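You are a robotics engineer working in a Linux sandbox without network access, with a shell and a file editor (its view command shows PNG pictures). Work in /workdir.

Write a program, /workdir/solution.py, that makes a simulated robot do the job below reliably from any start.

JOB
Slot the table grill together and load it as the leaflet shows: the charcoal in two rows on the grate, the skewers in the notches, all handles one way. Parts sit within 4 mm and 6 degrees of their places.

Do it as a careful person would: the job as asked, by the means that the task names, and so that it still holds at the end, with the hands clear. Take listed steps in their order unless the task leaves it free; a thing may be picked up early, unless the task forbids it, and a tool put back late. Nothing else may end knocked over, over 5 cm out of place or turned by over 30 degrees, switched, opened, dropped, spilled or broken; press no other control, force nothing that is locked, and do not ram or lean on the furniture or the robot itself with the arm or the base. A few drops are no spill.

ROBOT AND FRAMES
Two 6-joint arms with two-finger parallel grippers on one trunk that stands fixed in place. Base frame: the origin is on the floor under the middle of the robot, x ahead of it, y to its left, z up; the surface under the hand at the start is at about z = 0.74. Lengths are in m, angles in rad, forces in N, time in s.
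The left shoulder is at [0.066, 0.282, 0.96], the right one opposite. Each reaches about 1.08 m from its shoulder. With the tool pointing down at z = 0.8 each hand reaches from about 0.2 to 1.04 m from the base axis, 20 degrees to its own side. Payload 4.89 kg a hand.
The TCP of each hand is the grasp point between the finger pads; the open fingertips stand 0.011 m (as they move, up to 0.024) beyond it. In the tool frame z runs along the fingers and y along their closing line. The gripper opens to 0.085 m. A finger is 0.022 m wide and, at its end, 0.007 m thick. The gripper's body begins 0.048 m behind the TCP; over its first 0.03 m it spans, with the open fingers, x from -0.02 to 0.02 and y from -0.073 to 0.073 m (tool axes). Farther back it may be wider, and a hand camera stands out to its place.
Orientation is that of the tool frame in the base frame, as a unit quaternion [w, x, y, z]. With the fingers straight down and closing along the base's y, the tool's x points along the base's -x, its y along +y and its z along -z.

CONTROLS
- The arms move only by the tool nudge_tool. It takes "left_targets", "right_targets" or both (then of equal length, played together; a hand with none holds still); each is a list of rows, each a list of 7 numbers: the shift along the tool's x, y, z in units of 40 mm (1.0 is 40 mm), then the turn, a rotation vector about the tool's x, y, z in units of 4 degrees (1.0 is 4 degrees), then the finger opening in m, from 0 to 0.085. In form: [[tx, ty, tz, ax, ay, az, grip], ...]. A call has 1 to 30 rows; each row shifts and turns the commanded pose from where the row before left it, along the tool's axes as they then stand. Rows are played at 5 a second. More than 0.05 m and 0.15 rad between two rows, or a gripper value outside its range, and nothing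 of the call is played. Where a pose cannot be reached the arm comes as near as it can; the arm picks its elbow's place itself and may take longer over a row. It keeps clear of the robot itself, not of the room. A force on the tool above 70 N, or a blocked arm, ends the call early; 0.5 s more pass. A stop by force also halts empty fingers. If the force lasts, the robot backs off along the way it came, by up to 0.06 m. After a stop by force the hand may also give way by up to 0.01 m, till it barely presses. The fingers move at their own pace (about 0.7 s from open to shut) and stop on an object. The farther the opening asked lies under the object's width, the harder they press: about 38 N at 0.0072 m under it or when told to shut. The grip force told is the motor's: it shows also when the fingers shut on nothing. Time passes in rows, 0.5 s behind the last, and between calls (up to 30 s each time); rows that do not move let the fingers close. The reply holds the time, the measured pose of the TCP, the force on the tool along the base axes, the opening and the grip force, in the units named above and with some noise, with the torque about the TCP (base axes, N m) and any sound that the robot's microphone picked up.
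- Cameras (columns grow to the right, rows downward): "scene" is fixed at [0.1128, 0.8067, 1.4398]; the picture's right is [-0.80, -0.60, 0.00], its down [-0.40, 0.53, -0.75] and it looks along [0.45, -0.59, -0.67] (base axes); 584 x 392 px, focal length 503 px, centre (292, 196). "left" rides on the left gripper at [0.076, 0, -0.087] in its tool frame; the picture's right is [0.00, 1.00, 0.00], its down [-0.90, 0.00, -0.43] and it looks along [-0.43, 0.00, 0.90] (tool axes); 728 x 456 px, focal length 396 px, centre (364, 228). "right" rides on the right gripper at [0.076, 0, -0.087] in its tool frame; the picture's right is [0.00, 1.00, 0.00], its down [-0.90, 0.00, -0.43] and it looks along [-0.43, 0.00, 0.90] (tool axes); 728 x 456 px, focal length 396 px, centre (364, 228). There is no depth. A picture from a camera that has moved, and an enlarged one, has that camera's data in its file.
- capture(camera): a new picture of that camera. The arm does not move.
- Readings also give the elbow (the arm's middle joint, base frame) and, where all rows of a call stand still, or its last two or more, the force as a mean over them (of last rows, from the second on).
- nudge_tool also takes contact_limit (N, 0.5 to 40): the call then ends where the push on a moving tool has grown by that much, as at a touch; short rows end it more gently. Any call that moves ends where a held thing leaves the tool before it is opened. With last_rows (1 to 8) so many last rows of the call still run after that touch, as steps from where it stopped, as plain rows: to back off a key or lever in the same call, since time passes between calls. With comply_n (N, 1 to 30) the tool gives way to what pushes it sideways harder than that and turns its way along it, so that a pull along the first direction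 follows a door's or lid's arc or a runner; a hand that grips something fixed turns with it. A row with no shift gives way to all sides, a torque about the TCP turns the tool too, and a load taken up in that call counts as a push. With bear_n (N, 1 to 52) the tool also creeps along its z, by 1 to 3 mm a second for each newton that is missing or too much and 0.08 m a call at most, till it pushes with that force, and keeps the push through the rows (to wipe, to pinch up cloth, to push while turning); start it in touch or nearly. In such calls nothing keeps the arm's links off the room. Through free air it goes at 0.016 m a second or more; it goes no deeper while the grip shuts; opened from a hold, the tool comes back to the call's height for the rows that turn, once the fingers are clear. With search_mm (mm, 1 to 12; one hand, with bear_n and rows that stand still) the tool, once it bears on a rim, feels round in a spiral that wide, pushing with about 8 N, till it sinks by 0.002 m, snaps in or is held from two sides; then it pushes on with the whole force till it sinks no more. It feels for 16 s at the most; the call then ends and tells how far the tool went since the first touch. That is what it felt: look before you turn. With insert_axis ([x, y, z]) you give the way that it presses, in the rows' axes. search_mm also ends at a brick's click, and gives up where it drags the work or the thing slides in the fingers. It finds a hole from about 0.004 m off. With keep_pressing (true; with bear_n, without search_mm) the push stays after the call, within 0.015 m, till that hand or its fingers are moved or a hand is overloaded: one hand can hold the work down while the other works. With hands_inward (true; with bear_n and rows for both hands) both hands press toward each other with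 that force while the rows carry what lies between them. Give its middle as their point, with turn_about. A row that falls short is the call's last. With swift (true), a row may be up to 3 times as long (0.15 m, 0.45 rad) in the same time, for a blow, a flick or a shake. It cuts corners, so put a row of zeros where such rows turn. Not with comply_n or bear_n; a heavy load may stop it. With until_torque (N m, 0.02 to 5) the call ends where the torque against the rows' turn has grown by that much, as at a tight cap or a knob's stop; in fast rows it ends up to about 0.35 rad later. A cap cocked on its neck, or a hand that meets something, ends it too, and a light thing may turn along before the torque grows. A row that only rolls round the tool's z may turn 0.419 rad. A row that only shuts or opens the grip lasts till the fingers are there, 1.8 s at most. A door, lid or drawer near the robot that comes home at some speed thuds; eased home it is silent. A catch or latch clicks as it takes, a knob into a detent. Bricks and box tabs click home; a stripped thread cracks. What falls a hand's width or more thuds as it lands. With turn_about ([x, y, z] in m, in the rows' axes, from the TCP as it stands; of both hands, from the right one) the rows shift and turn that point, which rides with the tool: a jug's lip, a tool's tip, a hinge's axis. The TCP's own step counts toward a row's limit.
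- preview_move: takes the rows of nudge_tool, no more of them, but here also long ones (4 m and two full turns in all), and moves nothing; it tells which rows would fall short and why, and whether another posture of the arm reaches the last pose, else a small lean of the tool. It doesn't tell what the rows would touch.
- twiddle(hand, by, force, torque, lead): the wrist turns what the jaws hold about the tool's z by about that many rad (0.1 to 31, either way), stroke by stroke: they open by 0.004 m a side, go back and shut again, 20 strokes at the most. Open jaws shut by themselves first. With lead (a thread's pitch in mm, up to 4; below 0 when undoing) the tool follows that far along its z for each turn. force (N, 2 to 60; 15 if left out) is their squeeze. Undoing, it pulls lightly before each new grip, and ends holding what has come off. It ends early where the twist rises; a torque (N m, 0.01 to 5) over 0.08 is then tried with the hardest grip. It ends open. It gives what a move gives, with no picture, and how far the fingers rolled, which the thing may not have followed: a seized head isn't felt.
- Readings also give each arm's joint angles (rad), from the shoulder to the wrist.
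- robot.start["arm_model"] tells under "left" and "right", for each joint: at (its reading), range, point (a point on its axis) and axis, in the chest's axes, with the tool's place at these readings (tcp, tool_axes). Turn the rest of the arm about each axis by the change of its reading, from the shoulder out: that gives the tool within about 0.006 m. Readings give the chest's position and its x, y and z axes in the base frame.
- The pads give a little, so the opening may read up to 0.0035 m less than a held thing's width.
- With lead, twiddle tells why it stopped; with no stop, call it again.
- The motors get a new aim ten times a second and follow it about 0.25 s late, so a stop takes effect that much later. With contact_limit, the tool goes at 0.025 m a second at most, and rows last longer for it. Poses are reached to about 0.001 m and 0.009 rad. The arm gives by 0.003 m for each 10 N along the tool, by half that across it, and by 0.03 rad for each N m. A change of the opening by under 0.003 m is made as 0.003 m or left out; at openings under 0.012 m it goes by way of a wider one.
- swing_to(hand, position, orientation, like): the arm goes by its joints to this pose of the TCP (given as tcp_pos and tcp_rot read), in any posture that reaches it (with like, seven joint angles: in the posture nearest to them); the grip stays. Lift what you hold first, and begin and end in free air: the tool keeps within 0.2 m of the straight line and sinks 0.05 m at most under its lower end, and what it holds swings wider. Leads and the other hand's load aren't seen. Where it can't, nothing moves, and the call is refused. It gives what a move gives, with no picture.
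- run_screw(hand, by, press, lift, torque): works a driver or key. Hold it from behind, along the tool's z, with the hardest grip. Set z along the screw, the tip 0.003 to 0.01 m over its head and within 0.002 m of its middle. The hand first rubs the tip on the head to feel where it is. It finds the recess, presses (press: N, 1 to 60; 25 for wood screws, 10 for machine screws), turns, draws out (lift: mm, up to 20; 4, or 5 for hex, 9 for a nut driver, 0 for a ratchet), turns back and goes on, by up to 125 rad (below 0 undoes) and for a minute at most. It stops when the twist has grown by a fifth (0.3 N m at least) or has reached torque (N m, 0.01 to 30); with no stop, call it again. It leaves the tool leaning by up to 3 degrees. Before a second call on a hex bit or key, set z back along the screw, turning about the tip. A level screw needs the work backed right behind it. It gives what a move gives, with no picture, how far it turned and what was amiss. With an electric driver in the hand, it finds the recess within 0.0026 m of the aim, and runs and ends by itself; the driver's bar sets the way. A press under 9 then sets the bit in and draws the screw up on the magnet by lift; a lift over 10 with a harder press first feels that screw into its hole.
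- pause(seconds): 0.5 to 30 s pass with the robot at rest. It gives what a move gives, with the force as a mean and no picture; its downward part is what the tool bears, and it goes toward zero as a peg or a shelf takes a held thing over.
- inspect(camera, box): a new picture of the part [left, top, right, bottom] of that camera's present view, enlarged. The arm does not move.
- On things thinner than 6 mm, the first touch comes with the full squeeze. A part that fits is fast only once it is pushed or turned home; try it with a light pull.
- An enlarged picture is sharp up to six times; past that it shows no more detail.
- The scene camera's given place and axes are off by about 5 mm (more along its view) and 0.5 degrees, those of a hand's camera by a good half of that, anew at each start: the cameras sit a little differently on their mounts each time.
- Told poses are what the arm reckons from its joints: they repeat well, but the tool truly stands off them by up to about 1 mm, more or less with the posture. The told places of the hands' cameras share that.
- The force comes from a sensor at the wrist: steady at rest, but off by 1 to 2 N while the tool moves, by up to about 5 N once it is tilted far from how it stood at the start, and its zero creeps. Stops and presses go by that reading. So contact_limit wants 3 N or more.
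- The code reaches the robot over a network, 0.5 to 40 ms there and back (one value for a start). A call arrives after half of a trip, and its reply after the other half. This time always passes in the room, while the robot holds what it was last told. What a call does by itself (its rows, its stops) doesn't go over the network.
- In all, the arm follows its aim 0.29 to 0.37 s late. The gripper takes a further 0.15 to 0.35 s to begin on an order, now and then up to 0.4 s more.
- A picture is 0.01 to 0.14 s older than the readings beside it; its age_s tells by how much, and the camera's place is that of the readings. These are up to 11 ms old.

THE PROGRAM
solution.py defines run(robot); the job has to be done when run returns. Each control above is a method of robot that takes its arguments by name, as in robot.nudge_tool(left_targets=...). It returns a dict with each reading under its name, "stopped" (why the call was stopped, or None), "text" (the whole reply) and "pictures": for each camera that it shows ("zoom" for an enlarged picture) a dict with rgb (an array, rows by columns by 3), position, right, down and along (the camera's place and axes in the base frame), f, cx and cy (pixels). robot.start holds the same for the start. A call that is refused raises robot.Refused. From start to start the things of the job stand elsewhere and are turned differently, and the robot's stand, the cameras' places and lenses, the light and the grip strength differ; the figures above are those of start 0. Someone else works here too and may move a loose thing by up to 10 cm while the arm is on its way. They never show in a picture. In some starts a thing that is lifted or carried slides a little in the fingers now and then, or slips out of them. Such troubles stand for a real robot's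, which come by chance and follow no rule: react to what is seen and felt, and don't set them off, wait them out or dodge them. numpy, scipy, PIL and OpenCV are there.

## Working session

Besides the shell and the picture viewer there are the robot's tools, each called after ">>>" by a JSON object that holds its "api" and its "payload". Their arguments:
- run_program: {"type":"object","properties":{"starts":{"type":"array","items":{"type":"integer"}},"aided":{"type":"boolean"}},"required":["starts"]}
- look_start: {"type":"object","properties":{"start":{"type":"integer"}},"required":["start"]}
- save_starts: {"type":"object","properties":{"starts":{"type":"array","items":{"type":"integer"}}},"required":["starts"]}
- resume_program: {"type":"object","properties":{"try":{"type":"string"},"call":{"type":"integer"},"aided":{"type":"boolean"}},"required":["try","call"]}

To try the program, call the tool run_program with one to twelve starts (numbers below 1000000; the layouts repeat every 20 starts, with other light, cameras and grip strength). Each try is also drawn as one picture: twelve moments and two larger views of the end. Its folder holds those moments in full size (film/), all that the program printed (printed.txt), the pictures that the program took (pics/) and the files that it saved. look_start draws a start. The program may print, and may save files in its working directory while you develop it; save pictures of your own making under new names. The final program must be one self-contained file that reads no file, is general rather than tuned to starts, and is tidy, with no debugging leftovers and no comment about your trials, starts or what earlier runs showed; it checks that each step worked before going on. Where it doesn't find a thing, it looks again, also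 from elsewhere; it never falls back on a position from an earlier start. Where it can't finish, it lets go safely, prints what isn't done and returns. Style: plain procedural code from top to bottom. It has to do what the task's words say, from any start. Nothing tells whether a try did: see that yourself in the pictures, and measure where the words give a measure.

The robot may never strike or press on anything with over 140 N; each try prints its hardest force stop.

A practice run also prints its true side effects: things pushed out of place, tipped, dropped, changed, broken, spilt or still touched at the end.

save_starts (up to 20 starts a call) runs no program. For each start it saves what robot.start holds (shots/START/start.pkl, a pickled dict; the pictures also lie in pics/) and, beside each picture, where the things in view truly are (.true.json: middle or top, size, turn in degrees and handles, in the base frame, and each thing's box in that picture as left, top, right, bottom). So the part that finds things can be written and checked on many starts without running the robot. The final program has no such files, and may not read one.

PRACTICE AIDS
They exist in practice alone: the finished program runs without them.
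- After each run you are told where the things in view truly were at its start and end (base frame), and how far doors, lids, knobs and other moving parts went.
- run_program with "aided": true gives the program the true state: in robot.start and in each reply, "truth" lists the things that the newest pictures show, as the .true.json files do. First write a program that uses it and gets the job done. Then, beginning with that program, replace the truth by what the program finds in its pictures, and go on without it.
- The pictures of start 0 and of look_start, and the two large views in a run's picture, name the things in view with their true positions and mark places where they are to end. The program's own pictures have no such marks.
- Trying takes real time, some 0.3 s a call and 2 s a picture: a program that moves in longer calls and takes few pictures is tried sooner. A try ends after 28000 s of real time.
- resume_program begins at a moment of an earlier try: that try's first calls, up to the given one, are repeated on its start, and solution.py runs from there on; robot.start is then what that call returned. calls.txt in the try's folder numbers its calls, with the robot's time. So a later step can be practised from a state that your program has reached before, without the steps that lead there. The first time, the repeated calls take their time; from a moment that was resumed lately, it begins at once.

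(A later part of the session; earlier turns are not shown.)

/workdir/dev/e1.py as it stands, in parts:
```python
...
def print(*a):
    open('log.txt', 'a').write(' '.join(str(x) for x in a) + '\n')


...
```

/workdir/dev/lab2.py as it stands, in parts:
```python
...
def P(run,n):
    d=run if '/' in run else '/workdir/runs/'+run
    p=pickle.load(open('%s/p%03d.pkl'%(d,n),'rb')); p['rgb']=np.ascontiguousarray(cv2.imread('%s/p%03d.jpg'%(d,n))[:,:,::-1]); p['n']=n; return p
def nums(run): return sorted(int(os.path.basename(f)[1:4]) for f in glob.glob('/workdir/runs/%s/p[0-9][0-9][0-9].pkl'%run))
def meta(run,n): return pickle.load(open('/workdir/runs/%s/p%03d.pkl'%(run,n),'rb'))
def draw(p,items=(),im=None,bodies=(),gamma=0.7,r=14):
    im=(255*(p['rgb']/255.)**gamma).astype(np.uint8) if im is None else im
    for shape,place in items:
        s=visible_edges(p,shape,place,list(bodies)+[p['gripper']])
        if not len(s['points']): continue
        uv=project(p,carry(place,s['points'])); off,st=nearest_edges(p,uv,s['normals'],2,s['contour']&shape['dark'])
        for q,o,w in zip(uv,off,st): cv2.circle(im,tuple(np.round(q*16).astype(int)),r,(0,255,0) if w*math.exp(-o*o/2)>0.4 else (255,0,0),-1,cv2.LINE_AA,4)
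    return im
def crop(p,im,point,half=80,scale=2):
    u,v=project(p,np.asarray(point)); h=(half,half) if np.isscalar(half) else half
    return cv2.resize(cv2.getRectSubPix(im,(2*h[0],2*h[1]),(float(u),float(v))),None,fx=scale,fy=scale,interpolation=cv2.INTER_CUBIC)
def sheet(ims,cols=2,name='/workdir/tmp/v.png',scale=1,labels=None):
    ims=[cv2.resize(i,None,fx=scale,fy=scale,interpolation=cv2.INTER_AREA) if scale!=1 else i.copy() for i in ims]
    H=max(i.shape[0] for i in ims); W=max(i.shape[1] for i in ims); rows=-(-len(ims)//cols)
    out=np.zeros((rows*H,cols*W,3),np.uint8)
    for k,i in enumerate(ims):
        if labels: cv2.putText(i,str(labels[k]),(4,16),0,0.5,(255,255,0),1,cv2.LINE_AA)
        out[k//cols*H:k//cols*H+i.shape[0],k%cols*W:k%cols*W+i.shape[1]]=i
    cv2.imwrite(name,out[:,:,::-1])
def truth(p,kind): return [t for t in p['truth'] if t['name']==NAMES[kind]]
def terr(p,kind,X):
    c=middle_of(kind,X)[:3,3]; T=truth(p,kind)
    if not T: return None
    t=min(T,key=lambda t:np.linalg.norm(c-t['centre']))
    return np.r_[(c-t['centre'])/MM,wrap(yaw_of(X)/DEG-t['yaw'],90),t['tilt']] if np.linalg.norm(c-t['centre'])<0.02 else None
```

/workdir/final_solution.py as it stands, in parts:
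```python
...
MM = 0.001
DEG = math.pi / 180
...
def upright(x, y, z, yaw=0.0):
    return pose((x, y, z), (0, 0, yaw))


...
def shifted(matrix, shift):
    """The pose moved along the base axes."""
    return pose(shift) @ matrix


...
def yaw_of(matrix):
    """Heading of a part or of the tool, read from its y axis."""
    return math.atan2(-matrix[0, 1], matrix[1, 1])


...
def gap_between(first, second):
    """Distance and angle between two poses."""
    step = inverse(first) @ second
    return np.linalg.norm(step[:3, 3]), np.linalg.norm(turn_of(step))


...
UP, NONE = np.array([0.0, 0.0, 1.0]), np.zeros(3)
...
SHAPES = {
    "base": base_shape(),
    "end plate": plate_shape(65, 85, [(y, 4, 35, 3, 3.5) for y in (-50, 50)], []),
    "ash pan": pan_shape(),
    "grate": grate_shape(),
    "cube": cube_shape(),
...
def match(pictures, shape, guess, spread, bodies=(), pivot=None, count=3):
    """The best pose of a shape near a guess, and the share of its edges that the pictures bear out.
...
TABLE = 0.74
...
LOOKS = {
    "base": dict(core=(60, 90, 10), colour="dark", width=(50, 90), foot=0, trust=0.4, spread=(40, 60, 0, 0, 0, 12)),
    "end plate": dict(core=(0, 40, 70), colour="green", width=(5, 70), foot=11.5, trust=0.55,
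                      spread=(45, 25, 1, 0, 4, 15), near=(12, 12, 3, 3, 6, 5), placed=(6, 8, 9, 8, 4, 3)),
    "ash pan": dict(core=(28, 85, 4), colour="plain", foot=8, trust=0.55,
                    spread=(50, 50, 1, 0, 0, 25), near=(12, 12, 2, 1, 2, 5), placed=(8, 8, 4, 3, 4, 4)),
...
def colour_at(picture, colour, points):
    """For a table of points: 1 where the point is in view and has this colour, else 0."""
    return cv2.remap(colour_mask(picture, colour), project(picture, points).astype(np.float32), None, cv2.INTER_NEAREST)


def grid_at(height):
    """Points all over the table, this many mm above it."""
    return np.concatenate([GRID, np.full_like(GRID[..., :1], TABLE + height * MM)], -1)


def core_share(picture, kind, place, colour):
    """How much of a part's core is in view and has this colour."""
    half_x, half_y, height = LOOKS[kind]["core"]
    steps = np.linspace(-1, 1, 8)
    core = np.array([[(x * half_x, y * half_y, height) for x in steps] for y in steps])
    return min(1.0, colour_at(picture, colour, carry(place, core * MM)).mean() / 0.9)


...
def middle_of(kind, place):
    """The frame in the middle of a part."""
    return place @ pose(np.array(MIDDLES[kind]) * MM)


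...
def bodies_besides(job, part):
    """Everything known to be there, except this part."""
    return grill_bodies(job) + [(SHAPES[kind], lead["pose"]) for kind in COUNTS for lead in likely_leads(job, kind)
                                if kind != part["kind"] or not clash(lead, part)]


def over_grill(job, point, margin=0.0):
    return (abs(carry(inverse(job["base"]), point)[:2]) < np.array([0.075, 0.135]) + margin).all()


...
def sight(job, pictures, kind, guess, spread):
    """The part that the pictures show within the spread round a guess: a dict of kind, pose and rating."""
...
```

```bash
cd /workdir && cat src/40_finding.py && cat src/30_fitting.py && cat src/80_job.py
```

```text
# ---------------------------------------------------------------- spotting parts in a picture

TABLE = 0.74
CELL = 2 * MM
GRID = np.stack(np.meshgrid(np.arange(0.2, 1.1, CELL), np.arange(-0.8, 0.8, CELL), indexing="ij"), -1)

# How a part is spotted (mm and degrees). core: half sizes and height of a patch on it; colour and width: that
# patch's colour and its least and greatest half width; foot: the height of the part's frame over the table;
# trust: the rating that counts as found; spread, near, placed: how far it is sought round a rough guess, round a
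# sighting and round its place on the grill.
LOOKS = {
    "base": dict(core=(60, 90, 10), colour="dark", width=(50, 90), foot=0, trust=0.4, spread=(40, 60, 0, 0, 0, 12)),
    "end plate": dict(core=(0, 40, 70), colour="green", width=(5, 70), foot=11.5, trust=0.55,
                      spread=(45, 25, 1, 0, 4, 15), near=(12, 12, 3, 3, 6, 5), placed=(6, 8, 9, 8, 4, 3)),
    "ash pan": dict(core=(28, 85, 4), colour="plain", foot=8, trust=0.55,
                    spread=(50, 50, 1, 0, 0, 25), near=(12, 12, 2, 1, 2, 5), placed=(8, 8, 4, 3, 4, 4)),
    "grate": dict(core=(33, 80, 22), colour="dark", width=(20, 50), foot=6, trust=0.45,
                  spread=(25, 40, 3, 0, 0, 12), near=(12, 12, 4, 3, 3, 5), placed=(8, 8, 6, 4, 6, 5)),
    "cube": dict(core=(7.5, 7.5, 23), colour="dark", width=(8, 30), foot=2, trust=0.66,
                 spread=(12, 12, 4, 0, 0, 45), near=(12, 12, 4, 0, 0, 15), placed=(8, 8, 1, 0, 0, 18)),
    "side plate": dict(core=(0, 130, 70), colour=None, foot=11.5, trust=0.58,
                       spread=(17, 20, 1, 0, 4, 4), near=(12, 12, 3, 2, 6, 4), placed=(4, 8, 14, 6, 2, 2)),
    "skewer": dict(core=(28, 4, 4), colour="red", width=(6, 20), foot=16, trust=0.45,
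                   spread=(15, 6, 7, 0, 5, 8), near=(12, 12, 6, 0, 6, 6), placed=(8, 8, 8, 0, 6, 5)),
}


def colour_mask(picture, colour):
    """The pixels of this colour (None for any) in the part of the picture above the fingers."""
    masks = derived(picture).setdefault("masks", {})
    if not masks:
        red, green, blue = np.moveaxis(cv2.GaussianBlur(picture["rgb"], (0, 0), 1.5) + 10.0, 2, 0)
        warm, yellow = np.log(red / green), np.log(green / blue)
        fingers = int(project(picture, carry(picture["gripper"][1], (0.011, 0, 0.024)))[1]) - 6
        masks[None] = np.indices(red.shape)[0] < fingers
        masks["dark"] = (red < 0.6 * np.percentile(red[:fingers], 75)) & (warm < 0.24) & (yellow - warm < 0.17)
        masks["green"] = (yellow - warm > 0.16) & (yellow - 1.5 * warm > 0.11)
        masks["plain"] = cv2.morphologyEx(np.log(red + 15), cv2.MORPH_GRADIENT, np.ones((5, 5))) < 0.12
        masks["red"] = (warm > 0.33) & (warm - yellow > 0.2)
        masks["wood"] = yellow > 0.2
    return np.uint8(masks[colour] & masks[None])


def colour_at(picture, colour, points):
    """For a table of points: 1 where the point is in view and has this colour, else 0."""
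    return cv2.remap(colour_mask(picture, colour), project(picture, points).astype(np.float32), None, cv2.INTER_NEAREST)


def grid_at(height):
    """Points all over the table, this many mm above it."""
    return np.concatenate([GRID, np.full_like(GRID[..., :1], TABLE + height * MM)], -1)


def core_share(picture, kind, place, colour):
    """How much of a part's core is in view and has this colour."""
    half_x, half_y, height = LOOKS[kind]["core"]
    steps = np.linspace(-1, 1, 8)
    core = np.array([[(x * half_x, y * half_y, height) for x in steps] for y in steps])
    return min(1.0, colour_at(picture, colour, carry(place, core * MM)).mean() / 0.9)


def patches(picture, look):
    """Middles and headings of the patches that have a part's colour and width, seen from above."""
    top = colour_at(picture, look["colour"], grid_at(look["foot"] + look["core"][2] - 4))
    top = cv2.morphologyEx(top, cv2.MORPH_CLOSE, np.ones((3, 3)))
    least, most = np.array(look["width"]) * MM / CELL
    too_wide = cv2.distanceTransform(top, cv2.DIST_L2, 5) > most
    if too_wide.any():
        top[cv2.distanceTransform(np.uint8(~too_wide), cv2.DIST_L2, 5) < most + 2] = 0
    depth = cv2.distanceTransform(top, cv2.DIST_L2, 5)
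    count, labels = cv2.connectedComponents(np.uint8(depth > least / 2))
    found = []
    for label in range(1, count):
        points, room = GRID[labels == label], depth[labels == label]
        while len(room) and room.max() >= least:
            middle = peak = points[room.argmax()]
            for _ in range(3):
                near = np.linalg.norm(points - middle, axis=1) < (1.5 * max(look["core"][:2]) + 8) * MM
                middle = points[near].mean(0)
            (xx, xy), (_, yy) = (points[near] - middle).T @ (points[near] - middle)
            found.append((middle, 0.5 * math.atan2(2 * xy, xx - yy)))
            left = ~near & (np.linalg.norm(points - peak, axis=1) > least * CELL)
            points, room = points[left], room[left]
    return found


def guesses_by_colour(picture, kind):
    look = LOOKS[kind]
    return [upright(*middle, TABLE + look["foot"] * MM, yaw) for middle, heading in patches(picture, look)
            for yaw in ((heading, heading + math.pi) if kind == "skewer" else (wrap(heading + math.pi / 2, math.pi),))]


def guesses_round(centre, kind, reach_x, reach_y):
    """Guesses that cover the surroundings of a pose, out to the reaches (mm)."""
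    look = LOOKS[kind]
    lines = [np.arange(-(reach // (2 * step)), reach // (2 * step) + 1) * 2 * step * MM
             for reach, step in zip((reach_x + look["spread"][0], reach_y + look["spread"][1]), look["spread"])]
    level = upright(*centre[:2, 3], TABLE + look["foot"] * MM, yaw_of(centre))
    return [level @ pose((x, y, 0)) for x, y in itertools.product(*lines)]


def spot(picture, kind, guesses):
    """The parts of a kind that the picture shows near the guesses: dicts of kind, pose and rating."""
    found = []
    for guess in guesses:
        if core_share(picture, kind, guess, None) > 0.6:
            place, share = match([picture], SHAPES[kind], guess, LOOKS[kind]["spread"])
            rating = share * core_share(picture, kind, place, LOOKS[kind]["colour"])
            found.append(dict(kind=kind, pose=place, rating=rating))
    return [part for part in found if part["rating"] > LOOKS[kind]["trust"]]


def clash(first, second):
    """Whether two sightings of a kind are too near each other to be two things."""
    apart = abs(carry(inverse(first["pose"]), second["pose"][:3, 3])[:2]) / MM
    return (apart < np.array(LOOKS[first["kind"]]["core"][:2]) * 1.5 + (8, 8)).all()


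def best_apart(parts):
    """The sightings, best first, without the weaker of any two that clash."""
    kept = []
    for part in sorted(parts, key=lambda part: -part["rating"]):
        if not any(other["kind"] == part["kind"] and clash(other, part) for other in kept):
            kept.append(part)
    return kept


# ---------------------------------------------------------------- matching shapes with pictures

EDGE_CONTRAST = 0.035
HEADINGS = 8
RECENT = []


def project(picture, points, camera=None):
    """Pixel places of points given in the base frame."""
    seen = carry(inverse(picture["camera"] if camera is None else camera), points)
    return seen[..., :2] / np.maximum(seen[..., 2:], 0.01) * picture["f"] + picture["centre"]


def hidden(points, eye, bodies):
    """Which points one of the bodies (pairs of shape and pose) hides from the eye."""
    covered = np.zeros(len(points), bool)
    for shape, place in bodies:
        local = carry(inverse(place), points)
        ray = carry(inverse(place), eye) - local + 1e-9
        limits = shape["boxes"] + np.array([0.3, -0.3]) * MM
        hits = np.sort((limits[None] - local[:, None, :, None]) / ray[:, None, :, None], -1)
        covered |= (np.maximum(hits[..., 0].max(-1), 0) < np.minimum(hits[..., 1].min(-1), 1)).any(1)
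    return covered


def visible_edges(picture, shape, place, bodies=(), camera=None):
    """Samples of the edges in view: points in the part's frame, outward normals in the picture, weights."""
    camera = picture["camera"] if camera is None else camera
    start, end = shape["start"], shape["end"]
    ends = project(picture, carry(place, np.stack([start, end])), camera)
    pixels = np.linalg.norm(ends[1] - ends[0], axis=1)
    counts = np.where(pixels > 3, np.ceil(np.sqrt(np.minimum(pixels, 900)) * np.minimum(1, pixels / 10)), 0).astype(int)
    edge = np.repeat(np.arange(len(counts)), counts)
    share = (np.arange(len(edge)) - (np.cumsum(counts) - counts)[edge] + 1) / (counts[edge] + 1)
    tangent = unit(end - start)[edge]
    points = start[edge] + (end - start)[edge] * share[:, None]
    face_a, face_b, radius = shape["face_a"][edge], shape["face_b"][edge], shape["radius"][edge]

    view = unit(carry(inverse(place), camera[:3, 3]) - points)
    outward = unit(np.cross(tangent, view))
    flank = ~face_a.any(1)
    outward *= np.where(flank, np.sign(radius), np.sign(((face_a + face_b) * outward).sum(1)))[:, None]
    points = points + outward * abs(radius)[:, None]
    facing_a, facing_b = (face_a * view).sum(1) > 0, (face_b * view).sum(1) > 0
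    contour = flank | (facing_a != facing_b)
    keep = contour | (facing_a & facing_b & (radius == 0))

    spots = project(picture, carry(place, points), camera)
    along = unit(project(picture, carry(place, points + tangent * 1e-4), camera) - spots)
    normals = along[:, ::-1] * (-1, 1)
    outside = project(picture, carry(place, points + outward * 1e-4), camera)
    normals *= np.sign(((outside - spots) * normals).sum(1))[:, None]
    keep &= ((spots > 4) & (spots < np.array(picture["rgb"].shape[1::-1]) - 5)).all(1)
    keep[keep] = ~hidden(carry(place, points[keep]), camera[:3, 3], [(shape, place), *bodies])
    return dict(points=points[keep], normals=normals[keep], contour=contour[keep],
                weights=np.where(contour, 1.0, 0.5)[keep])


def derived(picture):
    """The store of images made from a picture. Only the last few pictures keep theirs."""
    if "derived" not in picture:
        picture["derived"] = {}
        RECENT.append(picture)
        if len(RECENT) > 3:
            del RECENT.pop(0)["derived"]
    return picture["derived"]


def edge_maps(picture, reach):
    """For each heading of an edge, how well each pixel has such an edge within reach."""
    maps = derived(picture).setdefault("edges", {})
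    if 0 not in maps:
        # On a logarithmic scale, contrast does not hang on the light.
        smooth = cv2.GaussianBlur(np.log(picture["rgb"].astype(np.float32) + 25), (0, 0), 0.9)
        gx, gy = cv2.Sobel(smooth, -1, 1, 0, scale=0.125), cv2.Sobel(smooth, -1, 0, 1, scale=0.125)
        mean = np.full((1, 3), 1 / 3, np.float32)
        xx, yy, xy = (cv2.transform(product, mean) for product in (gx * gx, gy * gy, gx * gy))
        power = xx + yy + 1e-9
        strength = power / (power + EDGE_CONTRAST ** 2)
        maps[0] = [np.uint8(255 * strength * np.maximum(((xx - yy) * math.cos(angle) + 2 * xy * math.sin(angle))
                                                        / power, 0) ** 2)
                   for angle in np.arange(HEADINGS) * 2 * math.pi / HEADINGS]
    if reach not in maps:
        disc = cv2.getStructuringElement(cv2.MORPH_ELLIPSE, (reach + 1 | 1,) * 2)
        maps[reach] = np.stack([cv2.blur(cv2.dilate(layer, disc), (reach + 1 | 1,) * 2) for layer in maps[0]])
    return maps[reach]


def moved_poses(frame, steps):
    """The poses that steps (shift and rotation vector, in the frame's axes) lead to from a frame."""
    moves = np.tile(np.eye(4), (len(steps), 1, 1))
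    moves[:, :3, :3] = Rotation.from_rotvec(steps[:, 3:]).as_matrix()
    moves[:, :3, 3] = steps[:, :3]
    return frame @ moves


def edge_scorer(picture, shape, guess, pivot, bodies):
    """Two functions of steps from the guess: where the shape's edges then lie, and how well they meet the picture's."""
    samples = visible_edges(picture, shape, guess, [*bodies, picture["gripper"]])
    if len(samples["points"]) < 6:
        return None
    chosen = np.random.default_rng(0).permutation(len(samples["points"]))[:200]
    points = np.c_[carry(inverse(pivot), carry(guess, samples["points"][chosen])), np.ones(len(chosen))]
    weights = (samples["weights"][chosen] / samples["weights"][chosen].sum() / 255).astype(np.float32)
    heading = np.arctan2(samples["normals"][chosen, 1], samples["normals"][chosen, 0])
    layer = np.round(heading / math.pi * HEADINGS).astype(np.int32) % HEADINGS
    lens = np.array([[picture["f"], 0, picture["centre"][0] + 0.5, 0], [0, picture["f"], picture["centre"][1] + 0.5, 0],
                     [0, 0, 1, 0]]) @ inverse(picture["camera"])
    rows, columns = picture["rgb"].shape[:2]

    def spots(steps):
        seen = (lens @ moved_poses(pivot, steps)).astype(np.float32) @ points.T.astype(np.float32)
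        return seen[:, :2] / np.maximum(seen[:, 2:], 0.01)

    def score(steps, reach):
        maps, scores = edge_maps(picture, reach), []
        for first in range(0, len(steps), 500):
            at = spots(steps[first:first + 500])
            column, row = at[:, 0].clip(0, columns - 1).astype(np.int32), at[:, 1].clip(0, rows - 1).astype(np.int32)
            scores.append(maps.take((layer * rows + row) * columns + column) @ weights)
        return np.concatenate(scores)

    return spots, score


def rough_poses(pictures, shape, guess, spread, pivot, bodies, count):
    """The steps from the guess, within the spread, at which the shape's edges meet the pictures' best."""
    scorers = list(filter(None, (edge_scorer(picture, shape, guess, pivot, bodies) for picture in pictures)))
    if not scorers:
        return []
    probe = np.concatenate([spots(np.vstack([np.zeros(6), np.eye(6) * 1e-3])) for spots, _ in scorers], 2)
    pixel = 1e-3 / np.maximum(np.linalg.norm(probe[1:] - probe[0], axis=1).mean(1), 1e-3)
    random = np.random.default_rng(1)
    reach = next((r for r in (2, 4, 8) if np.maximum(spread / pixel / r * 2, 1).prod() < 8000), 16)
    amount = int(np.clip(2 * np.maximum(spread / pixel / reach * 2, 1).prod(), 500, 20000))
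    steps = np.vstack([np.zeros(6), random.uniform(-1, 1, (amount, 6)) * spread])
    while True:
        order = steps[np.argsort(-sum(score(steps, reach) for _, score in scorers))[:300]]
        leaders = []
        while len(order) and len(leaders) < 4 * count + 8:
            leaders.append(order[0])
            order = order[(abs(order - order[0]) / pixel).max(1) > max(reach, 2)]
        if reach == 1:
            return leaders[:count]
        steps = np.repeat(leaders, 100, 0)
        jitter = random.normal(size=steps.shape) * np.minimum(pixel * reach * 0.6, spread / 2)
        steps = np.vstack([leaders, (steps + jitter).clip(-spread, spread)])
        reach //= 2


def nearest_edges(picture, spots, normals, reach, dark):
    """Offsets along the normals to the picture's edges, and their strengths. Dark marks dark-inside edges."""
    offsets = np.arange(-reach - 3, reach + 3.1, 0.5)
    along = normals[:, ::-1] * (-1, 1)
    profile = 0
    for shift in (-1.5, 0, 1.5):
        at = (spots[:, None] + offsets[:, None] * normals[:, None] + shift * along[:, None]).astype(np.float32)
        profile = profile + cv2.remap(picture["rgb"], at, None, cv2.INTER_CUBIC,
                                      borderMode=cv2.BORDER_REPLICATE).astype(np.float32) / 3
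    profile = cv2.GaussianBlur(profile, (7, 1), 1.2)
    slope = np.gradient(profile, 0.5, axis=1)
    steep = np.sqrt((slope ** 2).mean(2))
    contrast = np.sqrt(((slope / (profile + 25)) ** 2).mean(2))
    strength = contrast ** 2 / (contrast ** 2 + EDGE_CONTRAST ** 2)
    strength[dark[:, None] & (slope.sum(2) < 0)] *= 0.5
    peak = (steep >= np.roll(steep, 1, 1)) & (steep > np.roll(steep, -1, 1)) & (abs(offsets) <= reach)
    merit = peak * strength * np.exp(-(offsets / reach) ** 2)
    best, row = merit.argmax(1).clip(1, len(offsets) - 2), np.arange(len(spots))
    before, top, after = (steep[row, best + k] for k in (-1, 0, 1))
    offset = offsets[best] + (0.25 * (before - after) / np.minimum(before - 2 * top + after, -1e-6)).clip(-0.25, 0.25)
    return offset, strength[row, best] * (merit[row, best] > 0)


def fit_edges(scenes_of, values, prior, reaches=(3, 2, 2)):
    """Adjust values until the shapes lie on the pictures' edges; gives the values and the share that matches.

    scenes_of(values) lists picture, camera pose, shape, pose and hiding bodies; prior is the values' spread.
    """
    values, free, share = np.array(values, float), np.flatnonzero(prior), 0.0
    for reach in reaches:
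        marks, weights, total = [], [], []
        for picture, camera, shape, place, bodies in scenes_of(values):
            samples = visible_edges(picture, shape, place, bodies, camera)
            spots, normals = project(picture, carry(place, samples["points"]), camera), samples["normals"]
            offset, strength = (nearest_edges(picture, spots, normals, reach, samples["contour"] & shape["dark"])
                                if len(spots) else (np.zeros(0), np.zeros(0)))
            marks.append((samples["points"], spots + offset[:, None] * normals, normals))
            weights.append(samples["weights"] * strength)
            total.append(samples["weights"])
        weights, total = np.concatenate(weights), np.concatenate(total)
        if len(total) < 6:
            return values, 0.0

        def misses(trial):
            return np.concatenate([((project(picture, carry(place, points), camera) - goal) * normals).sum(1)
                                   for (picture, camera, _, place, _), (points, goal, normals)
                                   in zip(scenes_of(trial), marks)])

        miss = misses(values)
        slopes = np.stack([(misses(values + 1e-5 * np.eye(len(values))[k]) - miss) / 1e-5 for k in free], 1)
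        for _ in range(4):
            trust = weights / (1 + (miss / (0.4 * reach)) ** 2) ** 2
            step = -np.linalg.solve(slopes.T @ (slopes * trust[:, None]) + np.diag(prior[free] ** -2),
                                    slopes.T @ (trust * miss) + values[free] / prior[free] ** 2)
            values[free] += step
            miss = miss + slopes @ step
        share = (weights * np.exp(-miss ** 2 / 2)).sum() / total.sum()
    return values, share


def match(pictures, shape, guess, spread, bodies=(), pivot=None, count=3):
    """The best pose of a shape near a guess, and the share of its edges that the pictures bear out.

    The spread (mm and degrees) bounds the shifts along and the turns about the axes of the pivot frame.
    """
    pivot = guess if pivot is None else pivot
    spread = np.array(spread) * ([MM] * 3 + [DEG] * 3)
    offset = inverse(pivot) @ guess

    def place_of(step):
        return pivot @ pose(step[:3], step[3:]) @ offset

    def scenes_of(step):
        return [(view, view["camera"], shape, place_of(step), [*bodies, view["gripper"]]) for view in pictures]

    best = guess, 0.0
    for step in rough_poses(pictures, shape, guess, spread, pivot, bodies, count):
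        step, share = fit_edges(scenes_of, step, spread / 2)
        if share > best[1]:
            best = place_of(step), share
    return best


# ---------------------------------------------------------------- the job

# The leaflet's steps: each part and its place on the base (x away from the robot, y along the grill).
STEPS = [(kind, upright(x * MM, y * MM, z * MM, yaw * DEG)) for kind, x, y, z, yaw in (
    [("end plate", 0, y, 10, -90) for y in (-112, 112)]
    + [("ash pan", 0, 0, 10, 0), ("grate", 0, 0, 14, 0)]
    + [("cube", x, y, 36, 0) for x in (18, -18) for y in (-64.3, 64.3, -21.5, 21.5)]
    + [("side plate", x, 0, 30, 0) for x in (50, -50)]
    + [("skewer", 0, y, 95, 0) for y in (90, 54, 18, -18, -54, -90)])]


def steps_left(job):
    return [number for number in range(len(STEPS)) if number not in job["placed"]]


def sight_on_grill(job, pictures, kind, place):
    """The part that the pictures show at or near a place on the grill, if any."""
    best, bar = None, LOOKS[kind]["trust"]
    for scale in (0.3, 1, 2.5):
        part = sight(job, pictures, kind, job["base"] @ place, np.array(LOOKS[kind]["placed"]) * scale)
        if part["rating"] > bar:
            best, bar = part, part["rating"] + 0.08
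        if bar > LOOKS[kind]["trust"] + 0.2:
            break
    # The grate's long bars match nearly as well when it lies off along them, so a small gain counts there.
    return sight_fallen(job, pictures, kind, job["base"] @ place, bar - 0.05 * (kind == "grate")) or best


def check_step(job, number, allowed):
    """Look at the grill from two sides and note whether the step is done. A part that sits wrongly becomes a lead.

    Cubes and skewers lie loose, so those placed before are checked again, and a lost one is sought among them.
    """
    kind, place = STEPS[number]
    x, y, z = middle_of(kind, place)[:3, 3]
    views = [tool_down(x - 0.02, y / 2 + aside * SIDES[job["hand"]], max(z + 0.18, 0.22)) for aside in (-0.05, 0.05)]
    pictures = [look_from(job, job["base"] @ view, carry(job["base"], (x, y, z))) for view in views]
    track_base(job, pictures, [(SHAPES[kind], job["base"] @ place)])
    job["leads"] = [lead for lead in job["leads"] if not over_grill(job, lead["pose"][:3, 3])]
    others = [other for other, step in enumerate(STEPS) if step[0] == kind in ("cube", "skewer") and other != number]
    for other in [number] + others:
        due = job["placed"].pop(other, None) or other == number
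        if due or number not in job["placed"]:
            part = sight_on_grill(job, pictures[::-1], *STEPS[other])
            limit = allowed if other == number else 1.0
            if part and due and misfit(kind, part["pose"], job["base"] @ STEPS[other][1]) < limit:
                job["placed"][other] = STEPS[other]
            elif part:
                job["leads"] = best_apart([dict(part, rating=1.0)] + job["leads"])


def do_step(job, number):
    """Bring a part to its place, with fresh tries where it slips or sits wrongly."""
    kind, place = STEPS[number]
    job["blocked"], allowed = [], 0.8
    for _ in range(10):
        part = find(job, kind, place)
        if part and pick(job, part, place):
            put(job, place)
        elif part and not over_grill(job, middle_of(kind, part["pose"])[:3, 3]):
            continue
        check_step(job, number, allowed)
        if number in job["placed"]:
            return
        if not (part or likely_leads(job, kind)):
            raise RuntimeError(f"no loose {kind} is to be seen")
        allowed = min(1.0, allowed + 0.1)
    raise RuntimeError(f"the {kind} does not get into its place")


def build_grill(job):
    """Find the base and the parts, then work through the leaflet, always at its first step that is not done."""
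    park(job)
    pictures = find_base(job)
    for hand in ("right", "left"):
        if not (calibrate(job, hand) or calibrate(job, hand)):
            raise RuntimeError(f"the {hand} camera does not make out the base")
    note_survey(job, pictures, COUNTS)
    for _ in range(len(STEPS) + 10):
        do_step(job, steps_left(job)[0])
        if not steps_left(job):
            return
    raise RuntimeError("the parts do not stay in their places")


def run(robot):
    job = {"robot": robot, "reading": robot.start, "hand": "left", "opening": dict.fromkeys(SIDES, WIDE),
           "mount": dict.fromkeys(SIDES, np.eye(4)), "base": None, "rack": None, "leads": [], "last seen": {},
           "placed": {}, "blocked": [], "held": None}
    try:
        build_grill(job)
        print("The grill is put together and loaded.")
    except Exception as trouble:
        left = collections.Counter(STEPS[number][0] for number in steps_left(job))
        print(f"Stopped: {trouble}. Not in place:", ", ".join(f"{count} x {kind}" for kind, count in left.items()))
    try:
        if holding(job):
            lay_back(job)
        park(job)
    except (RuntimeError, robot.Refused) as trouble:
        print(f"The hand is not parked: {trouble}")
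```

```bash
cd /workdir && cat > tmp/t37.py <<'E'
exec(open('/workdir/dev/lab2.py').read())
run='036_start492'
ims=[];labels=[]
for n in (49,100,111,131,148):
    p=P(run,n)
    print(n,[k for k in p.keys()])
    T=[t for t in truth(p,'cube') if 0.757<t['centre'][2]<0.775]
    print([(np.round(t['centre'],3).tolist(),t['yaw'],t['tilt']) for t in T])
E
python tmp/t37.py; grep -n "MISSING\|cube" runs/036_start492/printed.txt | sed -n 1,200p | cut -c1-200 | tail -50
```

```text
49 ['f', 'camera', 'centre', 'gripper', 'truth', 'job', 'by', 'rgb', 'n']
[([0.52, -0.059, 0.762], -119.0, 0)]
100 ['f', 'camera', 'centre', 'gripper', 'truth', 'job', 'by', 'rgb', 'n']
[([0.52, -0.059, 0.762], -119.0, 0)]
111 ['f', 'camera', 'centre', 'gripper', 'truth', 'job', 'by', 'rgb', 'n']
[([0.52, -0.059, 0.762], -119.0, 0)]
131 ['f', 'camera', 'centre', 'gripper', 'truth', 'job', 'by', 'rgb', 'n']
[([0.52, -0.059, 0.762], -119.0, 0)]
148 ['f', 'camera', 'centre', 'gripper', 'truth', 'job', 'by', 'rgb', 'n']
[([0.52, -0.059, 0.762], -119.0, 0)]
1:Stopped: no loose cube is to be seen. Not in place: 1 x cube, 2 x side plate, 6 x skewer
```

```bash
cd /workdir && cat > tmp/t37.py <<'E'
exec(open('/workdir/dev/lab2.py').read())
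run='036_start492'
ims=[];labels=[]
for n in nums(run):
    m=meta(run,n)
    if n>95: print(n,m['by'],np.round(m['camera'][:3,3],3).tolist(), [ (np.round(l['pose'][:3,3],3).tolist(),round(l['rating'],2)) for l in m['job']['leads'] if l['kind']=='cube'])
E
python tmp/t37.py | cut -c1-220 | head -70
```

```text
96 ['find', 'search', 'survey', 'look_from'] [0.682, -0.121, 1.149] []
97 ['find', 'search', 'survey', 'look_from'] [0.562, -0.121, 1.148] []
98 ['find', 'search', 'survey', 'look_from'] [0.441, -0.12, 1.148] []
99 ['find', 'search', 'survey', 'look_from'] [0.321, -0.12, 1.149] []
100 ['find', 'look_at', 'views_of', 'look_from'] [0.429, -0.062, 1.053] [([0.485, -0.026, 0.742], np.float64(0.94)), ([0.484, 0.02, 0.742], np.float64(0.92)), ([0.522, -0.061, 0.742], np.float64(0.8))]
101 ['find', 'look_at', 'views_of', 'look_from'] [0.392, -0.027, 1.053] [([0.482, 0.021, 0.742], np.float64(0.93)), ([0.485, -0.026, 0.742], np.float64(0.9))]
102 ['build_grill', 'do_step', 'pick', 'pick'] [0.477, 0.052, 0.927] [([0.486, -0.026, 0.742], np.float64(0.95)), ([0.483, 0.021, 0.742], np.float64(0.93))]
103 ['run', 'build_grill', 'do_step', 'put'] [0.512, 0.034, 0.938] [([0.483, 0.021, 0.742], np.float64(0.93))]
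104 ['do_step', 'check_step', 'check_step', 'look_from'] [0.492, 0.051, 1.057] [([0.483, 0.021, 0.742], np.float64(0.93))]
105 ['do_step', 'check_step', 'check_step', 'look_from'] [0.492, -0.048, 1.056] [([0.483, 0.021, 0.742], np.float64(0.93))]
106 ['find', 'look_at', 'views_of', 'look_from'] [0.389, 0.02, 1.052] [([0.483, 0.021, 0.742], np.float64(0.93))]
107 ['build_grill', 'do_step', 'pick', 'pick'] [0.404, 0.021, 0.922] [([0.483, 0.02, 0.741], np.float64(0.95)), ([0.523, -0.06, 0.743], np.float64(0.67))]
108 ['run', 'build_grill', 'do_step', 'put'] [0.513, -0.052, 0.933] [([0.523, -0.06, 0.743], np.float64(0.67))]
109 ['do_step', 'check_step', 'check_step', 'look_from'] [0.492, 0.009, 1.057] [([0.523, -0.06, 0.743], np.float64(0.67))]
110 ['do_step', 'check_step', 'check_step', 'look_from'] [0.492, -0.091, 1.057] [([0.523, -0.06, 0.743], np.float64(0.67))]
111 ['find', 'look_at', 'views_of', 'look_from'] [0.429, -0.06, 1.054] [([0.523, -0.06, 0.743], np.float64(0.67))]
112 ['do_step', 'find', 'search', 'look_from'] [0.314, 0.02, 1.108] []
113 ['do_step', 'find', 'search', 'look_from'] [0.435, 0.02, 1.108] []
114 ['do_step', 'find', 'search', 'look_from'] [0.514, 0.02, 1.108] []
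115 ['find', 'search', 'survey', 'look_from'] [0.323, -0.419, 1.15] []
116 ['find', 'search', 'survey', 'look_from'] [0.441, -0.42, 1.149] []
117 ['find', 'search', 'survey', 'look_from'] [0.562, -0.419, 1.149] []
118 ['find', 'search', 'survey', 'look_from'] [0.681, -0.419, 1.148] []
119 ['find', 'search', 'survey', 'look_from'] [0.68, -0.12, 1.148] []
120 ['find', 'search', 'survey', 'look_from'] [0.561, -0.121, 1.149] []
121 ['find', 'search', 'survey', 'look_from'] [0.442, -0.12, 1.148] []
122 ['find', 'search', 'survey', 'look_from'] [0.322, -0.121, 1.149] []
123 ['find', 'search', 'survey', 'look_from'] [0.319, 0.419, 1.149] []
124 ['find', 'search', 'survey', 'look_from'] [0.44, 0.418, 1.148] []
125 ['find', 'search', 'survey', 'look_from'] [0.56, 0.419, 1.148] []
126 ['find', 'search', 'survey', 'look_from'] [0.679, 0.419, 1.148] []
127 ['find', 'search', 'survey', 'look_from'] [0.68, 0.118, 1.148] []
128 ['find', 'search', 'survey', 'look_from'] [0.56, 0.119, 1.149] []
129 ['find', 'search', 'survey', 'look_from'] [0.44, 0.119, 1.149] []
130 ['find', 'search', 'survey', 'look_from'] [0.32, 0.118, 1.15] []
131 ['find', 'look_at', 'views_of', 'look_from'] [0.429, -0.059, 1.054] [([0.524, -0.057, 0.742], np.float64(0.88))]
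132 ['find', 'search', 'survey', 'look_from'] [0.261, 0.42, 1.148] []
133 ['find', 'search', 'survey', 'look_from'] [0.38, 0.419, 1.148] []
134 ['find', 'search', 'survey', 'look_from'] [0.499, 0.419, 1.149] []
135 ['find', 'search', 'survey', 'look_from'] [0.619, 0.419, 1.148] []
136 ['find', 'search', 'survey', 'look_from'] [0.62, 0.177, 1.149] []
137 ['find', 'search', 'survey', 'look_from'] [0.501, 0.18, 1.149] []
138 ['find', 'search', 'survey', 'look_from'] [0.379, 0.18, 1.148] []
139 ['find', 'search', 'survey', 'look_from'] [0.26, 0.178, 1.149] []
140 ['find', 'search', 'survey', 'look_from'] [0.261, -0.42, 1.148] []
141 ['find', 'search', 'survey', 'look_from'] [0.381, -0.42, 1.148] []
142 ['find', 'search', 'survey', 'look_from'] [0.501, -0.419, 1.149] []
143 ['find', 'search', 'survey', 'look_from'] [0.622, -0.42, 1.149] []
144 ['find', 'search', 'survey', 'look_from'] [0.619, -0.18, 1.148] []
145 ['find', 'search', 'survey', 'look_from'] [0.502, -0.181, 1.149] []
146 ['find', 'search', 'survey', 'look_from'] [0.381, -0.181, 1.148] []
147 ['find', 'search', 'survey', 'look_from'] [0.261, -0.181, 1.149] []
148 ['find', 'look_at', 'views_of', 'look_from'] [0.428, -0.056, 1.054] [([0.522, -0.056, 0.743], np.float64(0.82))]
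149 ['do_step', 'check_step', 'check_step', 'look_from'] [0.493, 0.03, 1.057] []
150 ['do_step', 'check_step', 'check_step', 'look_from'] [0.491, -0.069, 1.057] []
```

```bash
cd /workdir && cat > tmp/t37.py <<'E'
exec(open('/workdir/dev/lab2.py').read())
run='036_start492'
ims=[];labels=[]
for n in (49,100,111,131,148):
    p=P(run,n); job=p['job']
    lead=min([l for l in job['leads'] if l['kind']=='cube'],key=lambda l:np.linalg.norm(l['pose'][:2,3]-(0.52,-0.059)))
    print(n,np.round(lead['pose'][:3,3],3).tolist(),yaw_of(lead['pose'])/DEG)
    for up,spread in ((0,LOOKS['cube']['near']),(6,(12,12,8,0,0,45)),(6,(11,11,8,25,25,23))):
        g=shifted(lead['pose'],(0,0,up*MM))
        bodies=bodies_besides(job,dict(kind='cube',pose=g))
        place,share=match([p],SHAPES['cube'],g,spread,bodies,middle_of('cube',g))
        print('  ',spread,round(share,2),'dark',round(core_share(p,'cube',place,'dark'),2),'plain',round(core_share(p,'cube',place,'plain'),2),'over',over_grill(job,middle_of('cube',place)[:3,3]),terr(p,'cube',place), gap_between(place,upright(*place[:3,3],yaw_of(place)))[1]/DEG)
        ims.append(crop(p,draw(p,[(SHAPES['cube'],place)],r=8),(0.52,-0.059,0.762),50,3)); labels.append('%d %.2f'%(n,share))
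sheet(ims,3,labels=labels,scale=0.8)
E
python tmp/t37.py
```

```text
49 [0.49, -0.089, 0.741] 115.16382119005567
   (12, 12, 4, 0, 0, 15) 0.81 dark 0.26 plain 0.14 over False [ 1.9  0.4 -2.2  0.8  0. ] 1.962955415354758e-15
   (12, 12, 8, 0, 0, 45) 0.77 dark 0.28 plain 0.14 over False [-0.4  0.9  2.  -1.1  0. ] 1.1734418896227786e-15
   (11, 11, 8, 25, 25, 23) 0.77 dark 0.26 plain 0.14 over False [-1.4  1.2  3.9 -0.7  0. ] 1.8999250277519866
100 [0.522, -0.061, 0.742] -27.81900359624331
   (12, 12, 4, 0, 0, 15) 0.63 dark 1.0 plain 1.0 over False [ 2.   0.2 -7.2  0.2  0. ] 5.044029006608126e-15
   (12, 12, 8, 0, 0, 45) 0.68 dark 1.0 plain 1.0 over False [ 0.4  0.2 -0.5  0.4  0. ] 5.730991801515936e-16
   (11, 11, 8, 25, 25, 23) 0.69 dark 1.0 plain 1.0 over False [ 0.4  0.2 -0.5  0.4  0. ] 0.6325929732160942
111 [0.523, -0.06, 0.743] -25.820731043264274
   (12, 12, 4, 0, 0, 15) 0.61 dark 1.0 plain 1.0 over False [ 1.9 -0.2 -6.5 -0.6  0. ] 2.993733528558255e-15
   (12, 12, 8, 0, 0, 45) 0.66 dark 1.0 plain 1.0 over False [ 0.3 -0.2 -0.4 -0.2  0. ] 6.1199178341057984e-15
   (11, 11, 8, 25, 25, 23) 0.66 dark 1.0 plain 1.0 over False [ 0.4 -0.2 -0.6 -0.1  0. ] 0.31218749833153975
131 [0.524, -0.057, 0.742] -27.210706716414197
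   (12, 12, 4, 0, 0, 15) 0.65 dark 1.0 plain 1.0 over False [ 2.3  0.2 -7.5 -0.6  0. ] 1.5557436987938769e-15
   (12, 12, 8, 0, 0, 45) 0.69 dark 1.0 plain 1.0 over False [ 0.7  0.1 -0.4  0.8  0. ] 4.684808910838643e-15
   (11, 11, 8, 25, 25, 23) 0.7 dark 1.0 plain 1.0 over False [ 0.8  0.1 -0.8  0.7  0. ] 0.5490356376744455
148 [0.522, -0.056, 0.743] 61.177972667079814
   (12, 12, 4, 0, 0, 15) 0.62 dark 1.0 plain 1.0 over False [ 1.7  0.3 -6.7 -0.7  0. ] 6.151892722061922e-15
   (12, 12, 8, 0, 0, 45) 0.66 dark 1.0 plain 1.0 over False [0.1 0.3 0.6 0.6 0. ] 7.718234053913362e-15
   (11, 11, 8, 25, 25, 23) 0.66 dark 1.0 plain 1.0 over False [0.2 0.3 0.3 0.3 0. ] 0.7995012383644847
```

View /workdir/tmp/v.png

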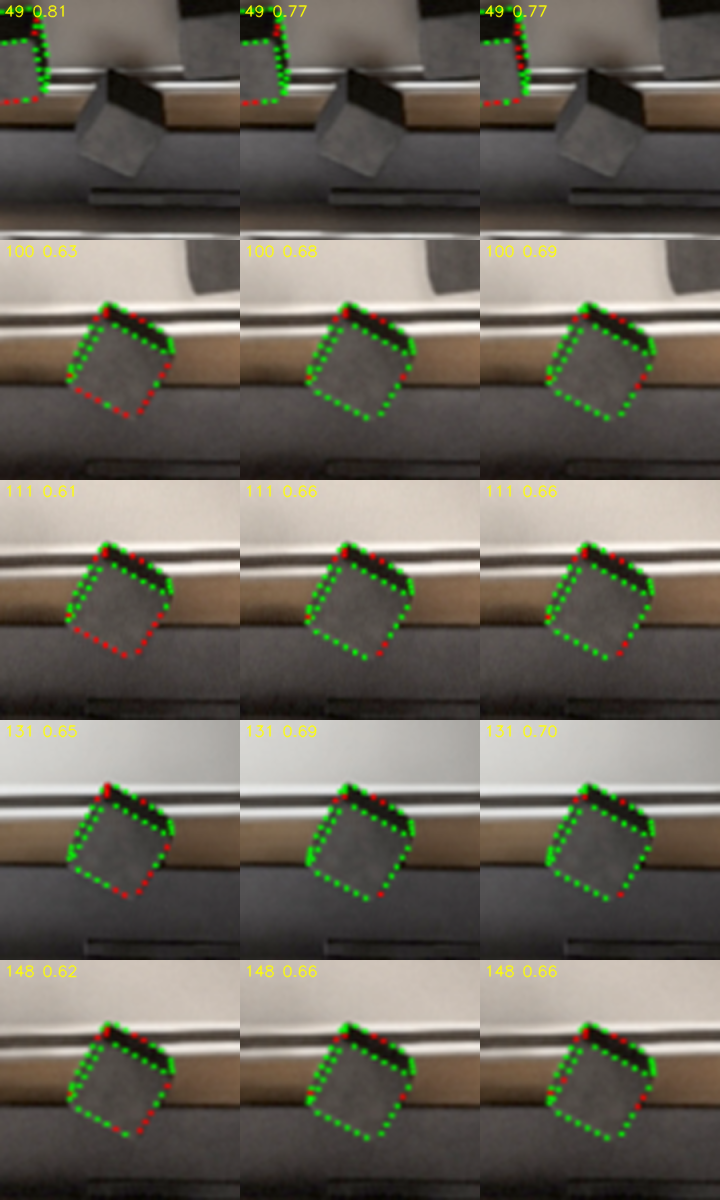

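```bash
cd /workdir && nproc && cat > tmp/t38.py <<'E'
exec(open('/workdir/dev/lab2.py').read())
from multiprocessing import Pool
def work(a):
    run,n=a
    p=P(run,n); job=p['job']; out=[]
    rng=np.random.default_rng(n)
    cubes=[np.array(t['centre']) for t in truth(p,'cube')]+[middle_of('cube',l['pose'])[:3,3] for l in job['leads'] if l['kind']=='cube']+[middle_of('cube',job['base']@pl)[:3,3] for k,pl in job['placed'].values() if k=='cube']
    pts=grid_at(22)[::5,::5]; dark=colour_at(p,'dark',pts).ravel()>0; pts=pts.reshape(-1,3)[dark]
    eye=p['camera'][:3,3]
    pts=[q for q in pts if np.linalg.norm(q[:2]-eye[:2]-(0.09,0))<0.10 and not over_grill(job,q,(-0.025,-0.01)) and all(np.linalg.norm(q[:2]-c[:2])>0.04 for c in cubes)]
    for k in rng.permutation(len(pts))[:4]:
        g=upright(*pts[k][:2],TABLE+0.008,rng.uniform(0,1.57))
        a=sight(job,[p],'cube',shifted(g,(0,0,-0.006)),LOOKS['cube']['near'])
        b=sight(job,[p],'cube',g,(11,11,8,25,25,23))
        out.append((run,n,a['rating'],b['rating'],bool(over_grill(job,middle_of('cube',a['pose'])[:3,3])),bool(over_grill(job,middle_of('cube',b['pose'])[:3,3])),b['pose']))
    return out
jobs=[]
for d in sorted(glob.glob('/workdir/runs/03[3-6]_*')):
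    run=os.path.basename(d)
    ns=[n for n in nums(run) if 'views_of' in meta(run,n)['by'] and 4<=len(meta(run,n)['job']['placed'])<12]
    jobs+=[(run,n) for n in ns[::2]]
print(len(jobs))
with Pool(4) as pool: res=[r for o in pool.map(work,jobs) for r in o]
pickle.dump(res,open('/workdir/tmp/t38.pkl','wb'))
for name,i,j in (('near',2,4),('wide',3,5)):
    for og in (False,True):
        v=np.array([r[i] for r in res if r[j]==og])
        if len(v): print(name,'over grill',og,len(v),np.round(np.percentile(v,[50,90,99,100])*100))
E
time python tmp/t38.py
```

```text
2
37
near over grill False 81 [ 9. 24. 36. 37.]
near over grill True 45 [34. 66. 70. 71.]
wide over grill False 81 [10. 29. 36. 36.]
wide over grill True 45 [33. 67. 77. 78.]
real	0m10.440s
user	0m16.970s
sys	0m0.537s
```

```bash
cd /workdir && cat dev/ed.py && cat dev/build.sh && cat > tmp/t39.py <<'E'
exec(open('/workdir/dev/lab2.py').read())
from multiprocessing import Pool
def work(a):
    run,n=a
    p=P(run,n); job=p['job']; out=[]
    rng=np.random.default_rng(n)
    eye=p['camera'][:3,3]
    T=[t for t in truth(p,'cube') if np.linalg.norm(np.array(t['centre'][:2])-eye[:2]-(0.09,0))<0.06 and t['centre'][2]<0.77]
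    for t in T[:2]:
      for _ in range(3):
        a=rng.uniform(0,6.28); r=rng.uniform(0.014,0.035)
        g=upright(t['centre'][0]+r*math.cos(a),t['centre'][1]+r*math.sin(a),TABLE+0.002,rng.uniform(0,1.57))
        if over_grill(job,g[:3,3]): continue
        j=dict(job); j['leads']=[l for l in job['leads'] if l['kind']!='cube']
        A=sight(j,[p],'cube',g,LOOKS['cube']['near'])
        if A['rating']>0.66: out.append(('near',A['rating'],terr(p,'cube',A['pose']),0)); continue
        b=sight(j,[p],'cube',shifted(g,0.005*UP),(11,11,8,25,25,23))
        out.append(('wide',b['rating'],terr(p,'cube',b['pose']),math.degrees(math.acos(min(1,b['pose'][2,2])))))
    return out
jobs=[]
for d in sorted(glob.glob('/workdir/runs/03[3-6]_*')):
    run=os.path.basename(d)
    jobs+=[(run,n) for n in nums(run) if 'views_of' in meta(run,n)['by'] and 4<=len(meta(run,n)['job']['placed'])<12]
with Pool(2) as pool: res=[r for o in pool.map(work,jobs) for r in o]
print(len(res),sum(r[0]=='wide' for r in res))
for r in sorted(res,key=lambda r:-r[1]):
    if r[0]=='wide' and r[1]>0.55: print(r[0],round(r[1],2),r[2],round(r[3]))
E
time python tmp/t39.py | head -70
```

```text
def sub(f,a,b):
    f='/workdir/src/'+f if not f.startswith('/') else f
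    s=open(f).read(); assert s.count(a)==1,(f,s.count(a),a[:60]); open(f,'w').write(s.replace(a,b))
def between(f,a,b,new):
    f='/workdir/src/'+f if not f.startswith('/') else f
    s=open(f).read(); i=s.index(a); j=s.index(b,i+1) if b else len(s); open(f,'w').write(s[:i]+new+s[j:])
#!/bin/bash
cd /workdir; cat src/*.py > solution.py; [ "$1" = clean ] || cat dev/trace.py >> solution.py; python -m py_compile solution.py && wc -l solution.py
296 264
wide 0.96 [0.8 0.6 1.2 0.9 0. ] 1
wide 0.92 [  1.3   0.3  -1.5 -37.9  80. ] 14
wide 0.91 [  1.1   0.4  -0.8 -38.9  80. ] 14
wide 0.9 [  1.1   0.3  -1.  -38.2  80. ] 12
wide 0.82 [-0.7 -1.1  4.3 -0.2  0. ] 5
wide 0.81 [-0.2  0.1  2.2 -0.4  0. ] 6
wide 0.77 [ 4.9  0.   1.3 -0.3  0. ] 24
wide 0.77 [-3.8  0.8  4.7  1.6  0. ] 14
wide 0.76 [ 4.5 -1.1  5.2 -2.   0. ] 8
wide 0.75 [ -0.2   1.5  -0.9 -38.5  80. ] 14
wide 0.74 [3.5 0.3 1.4 1.3 0. ] 17
wide 0.71 [ 0.9  2.2  4.3 -2.   0. ] 15
wide 0.7 [9.5 0.1 1.8 5.2 0. ] 21
wide 0.7 [-1.7  1.7  5.2  1.4  0. ] 8
wide 0.7 [-1.5  2.9  6.  10.5  0. ] 27
wide 0.69 [-2.3  0.5  4.8  0.9  0. ] 6
wide 0.68 [-1.5  1.   4.4  0.1 90. ] 5
wide 0.63 [ 4.  -0.6  2.2 -2.6  0. ] 18
wide 0.62 [ 2.4  3.5  8.4 -0.5  0. ] 20
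wide 0.61 [  6.9  -1.8  -2.1 -44.7  80. ] 16
wide 0.59 [ 4.8 -0.8  0.4 -6.1  0. ] 20
wide 0.59 [-10.7  -0.5   3.2  -2.    0. ] 15
wide 0.58 [ 3.5 -1.   3.7 -0.4  0. ] 19
wide 0.57 [3.2 1.2 0.5 3.8 0. ] 16
wide 0.56 [-8.7 -0.9  5.9  0.3  0. ] 23
wide 0.55 [-1.5  2.4  5.2  3.1  0. ] 11
real	0m17.628s
user	0m32.292s
sys	0m0.519s
```

```bash
cd /workdir && sed -i "s/b=sight(j,\[p\],'cube',shifted(g,0.005\*UP),(11,11,8,25,25,23))/b=sight(j,[p],'cube',shifted(A['pose'],0.007*UP),(5,5,5,0,0,5))/" tmp/t39.py && sed -i 's/r\[1\]>0.55/r[1]>0.5/' tmp/t39.py && python tmp/t39.py | head -40
cat > tmp/t40.py <<'E'
exec(open('/workdir/dev/lab2.py').read())
run='036_start492'
for n in (100,111,131,148):
    p=P(run,n); job=p['job']
    lead=min([l for l in job['leads'] if l['kind']=='cube'],key=lambda l:np.linalg.norm(l['pose'][:2,3]-(0.52,-0.059)))
    A=sight(job,[p],'cube',lead['pose'],LOOKS['cube']['near'])
    b=sight(job,[p],'cube',shifted(A['pose'],0.007*UP),(5,5,5,0,0,5))
    print(n,round(A['rating'],3),round(b['rating'],3),terr(p,'cube',b['pose']))
E
python tmp/t40.py
```

```text
296 264
wide 0.93 [-0.9  0.9  5.9  0.3  0. ] 0
wide 0.93 [-0.1 -0.1  1.9  1.4  0. ] 0
wide 0.93 [-1.4  0.   3.9 -0.3  0. ] 0
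wide 0.93 [-0.3 -0.3  2.5  0.6  0. ] 0
wide 0.92 [-0.6 -0.3  0.9 -0.4  0. ] 0
wide 0.91 [-0.   0.6  3.7  2.3  0. ] 0
wide 0.9 [-2.4 -0.5  7.   1.1  0. ] 0
wide 0.89 [-1.5  0.5  4.1 -2.8  0. ] 0
wide 0.88 [-0.   0.3  2.5  0.2  0. ] 0
wide 0.84 [-1.9  0.1  4.8  1.3  0. ] 0
wide 0.83 [-2.4  0.6  5.6  1.2  0. ] 0
wide 0.8 [ 0.6 -0.7  2.5 -2.   0. ] 0
wide 0.79 [-1.9  0.3  6.5  3.6  0. ] 0
wide 0.75 [-1.   0.7  4.8  3.5  0. ] 0
wide 0.75 [-0.4 -0.5  2.6  0.7  0. ] 0
wide 0.73 [-0.3 -0.7  5.2  1.1  0. ] 0
wide 0.71 [-1.  -1.2  5.9  8.   0. ] 0
wide 0.67 [-1.4  0.9  5.9  4.9  0. ] 0
wide 0.64 [ 0.7  0.2 -1.2 -0.5  0. ] 0
wide 0.64 [ -1.6   1.1   2.7 -32.3  80. ] 0
wide 0.63 [  3.5   0.1  -0.3 -41.3  80. ] 0
wide 0.63 None 0
wide 0.61 [  2.6   0.4  -0.  -36.4  80. ] 0
wide 0.58 [-18.1  -0.3   4.9  -4.8   0. ] 0
wide 0.57 [  1.5   0.3   1.7 -34.4  80. ] 0
wide 0.57 None 0
wide 0.55 [  1.5   0.2   1.1 -31.7  80. ] 0
wide 0.52 None 0
wide 0.51 [-7.8 -0.3  6.9 -0.1  0. ] 0
wide 0.51 [-15.7  -1.3   4.8   0.1   0. ] 0
wide 0.51 [-0.2 -0.1 -1.8 -9.8  0. ] 0
wide 0.5 [ 0.3  1.5  8.4 -9.2  0. ] 0
100 0.627 0.682 [ 0.4  0.2 -0.2  0.4  0. ]
111 0.613 0.659 [ 0.2 -0.2  0.2 -0.3  0. ]
131 0.646 0.683 [ 0.7  0.1 -0.4  0.2  0. ]
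148 0.623 0.657 [ 0.2  0.3  0.4 -0.   0. ]
```

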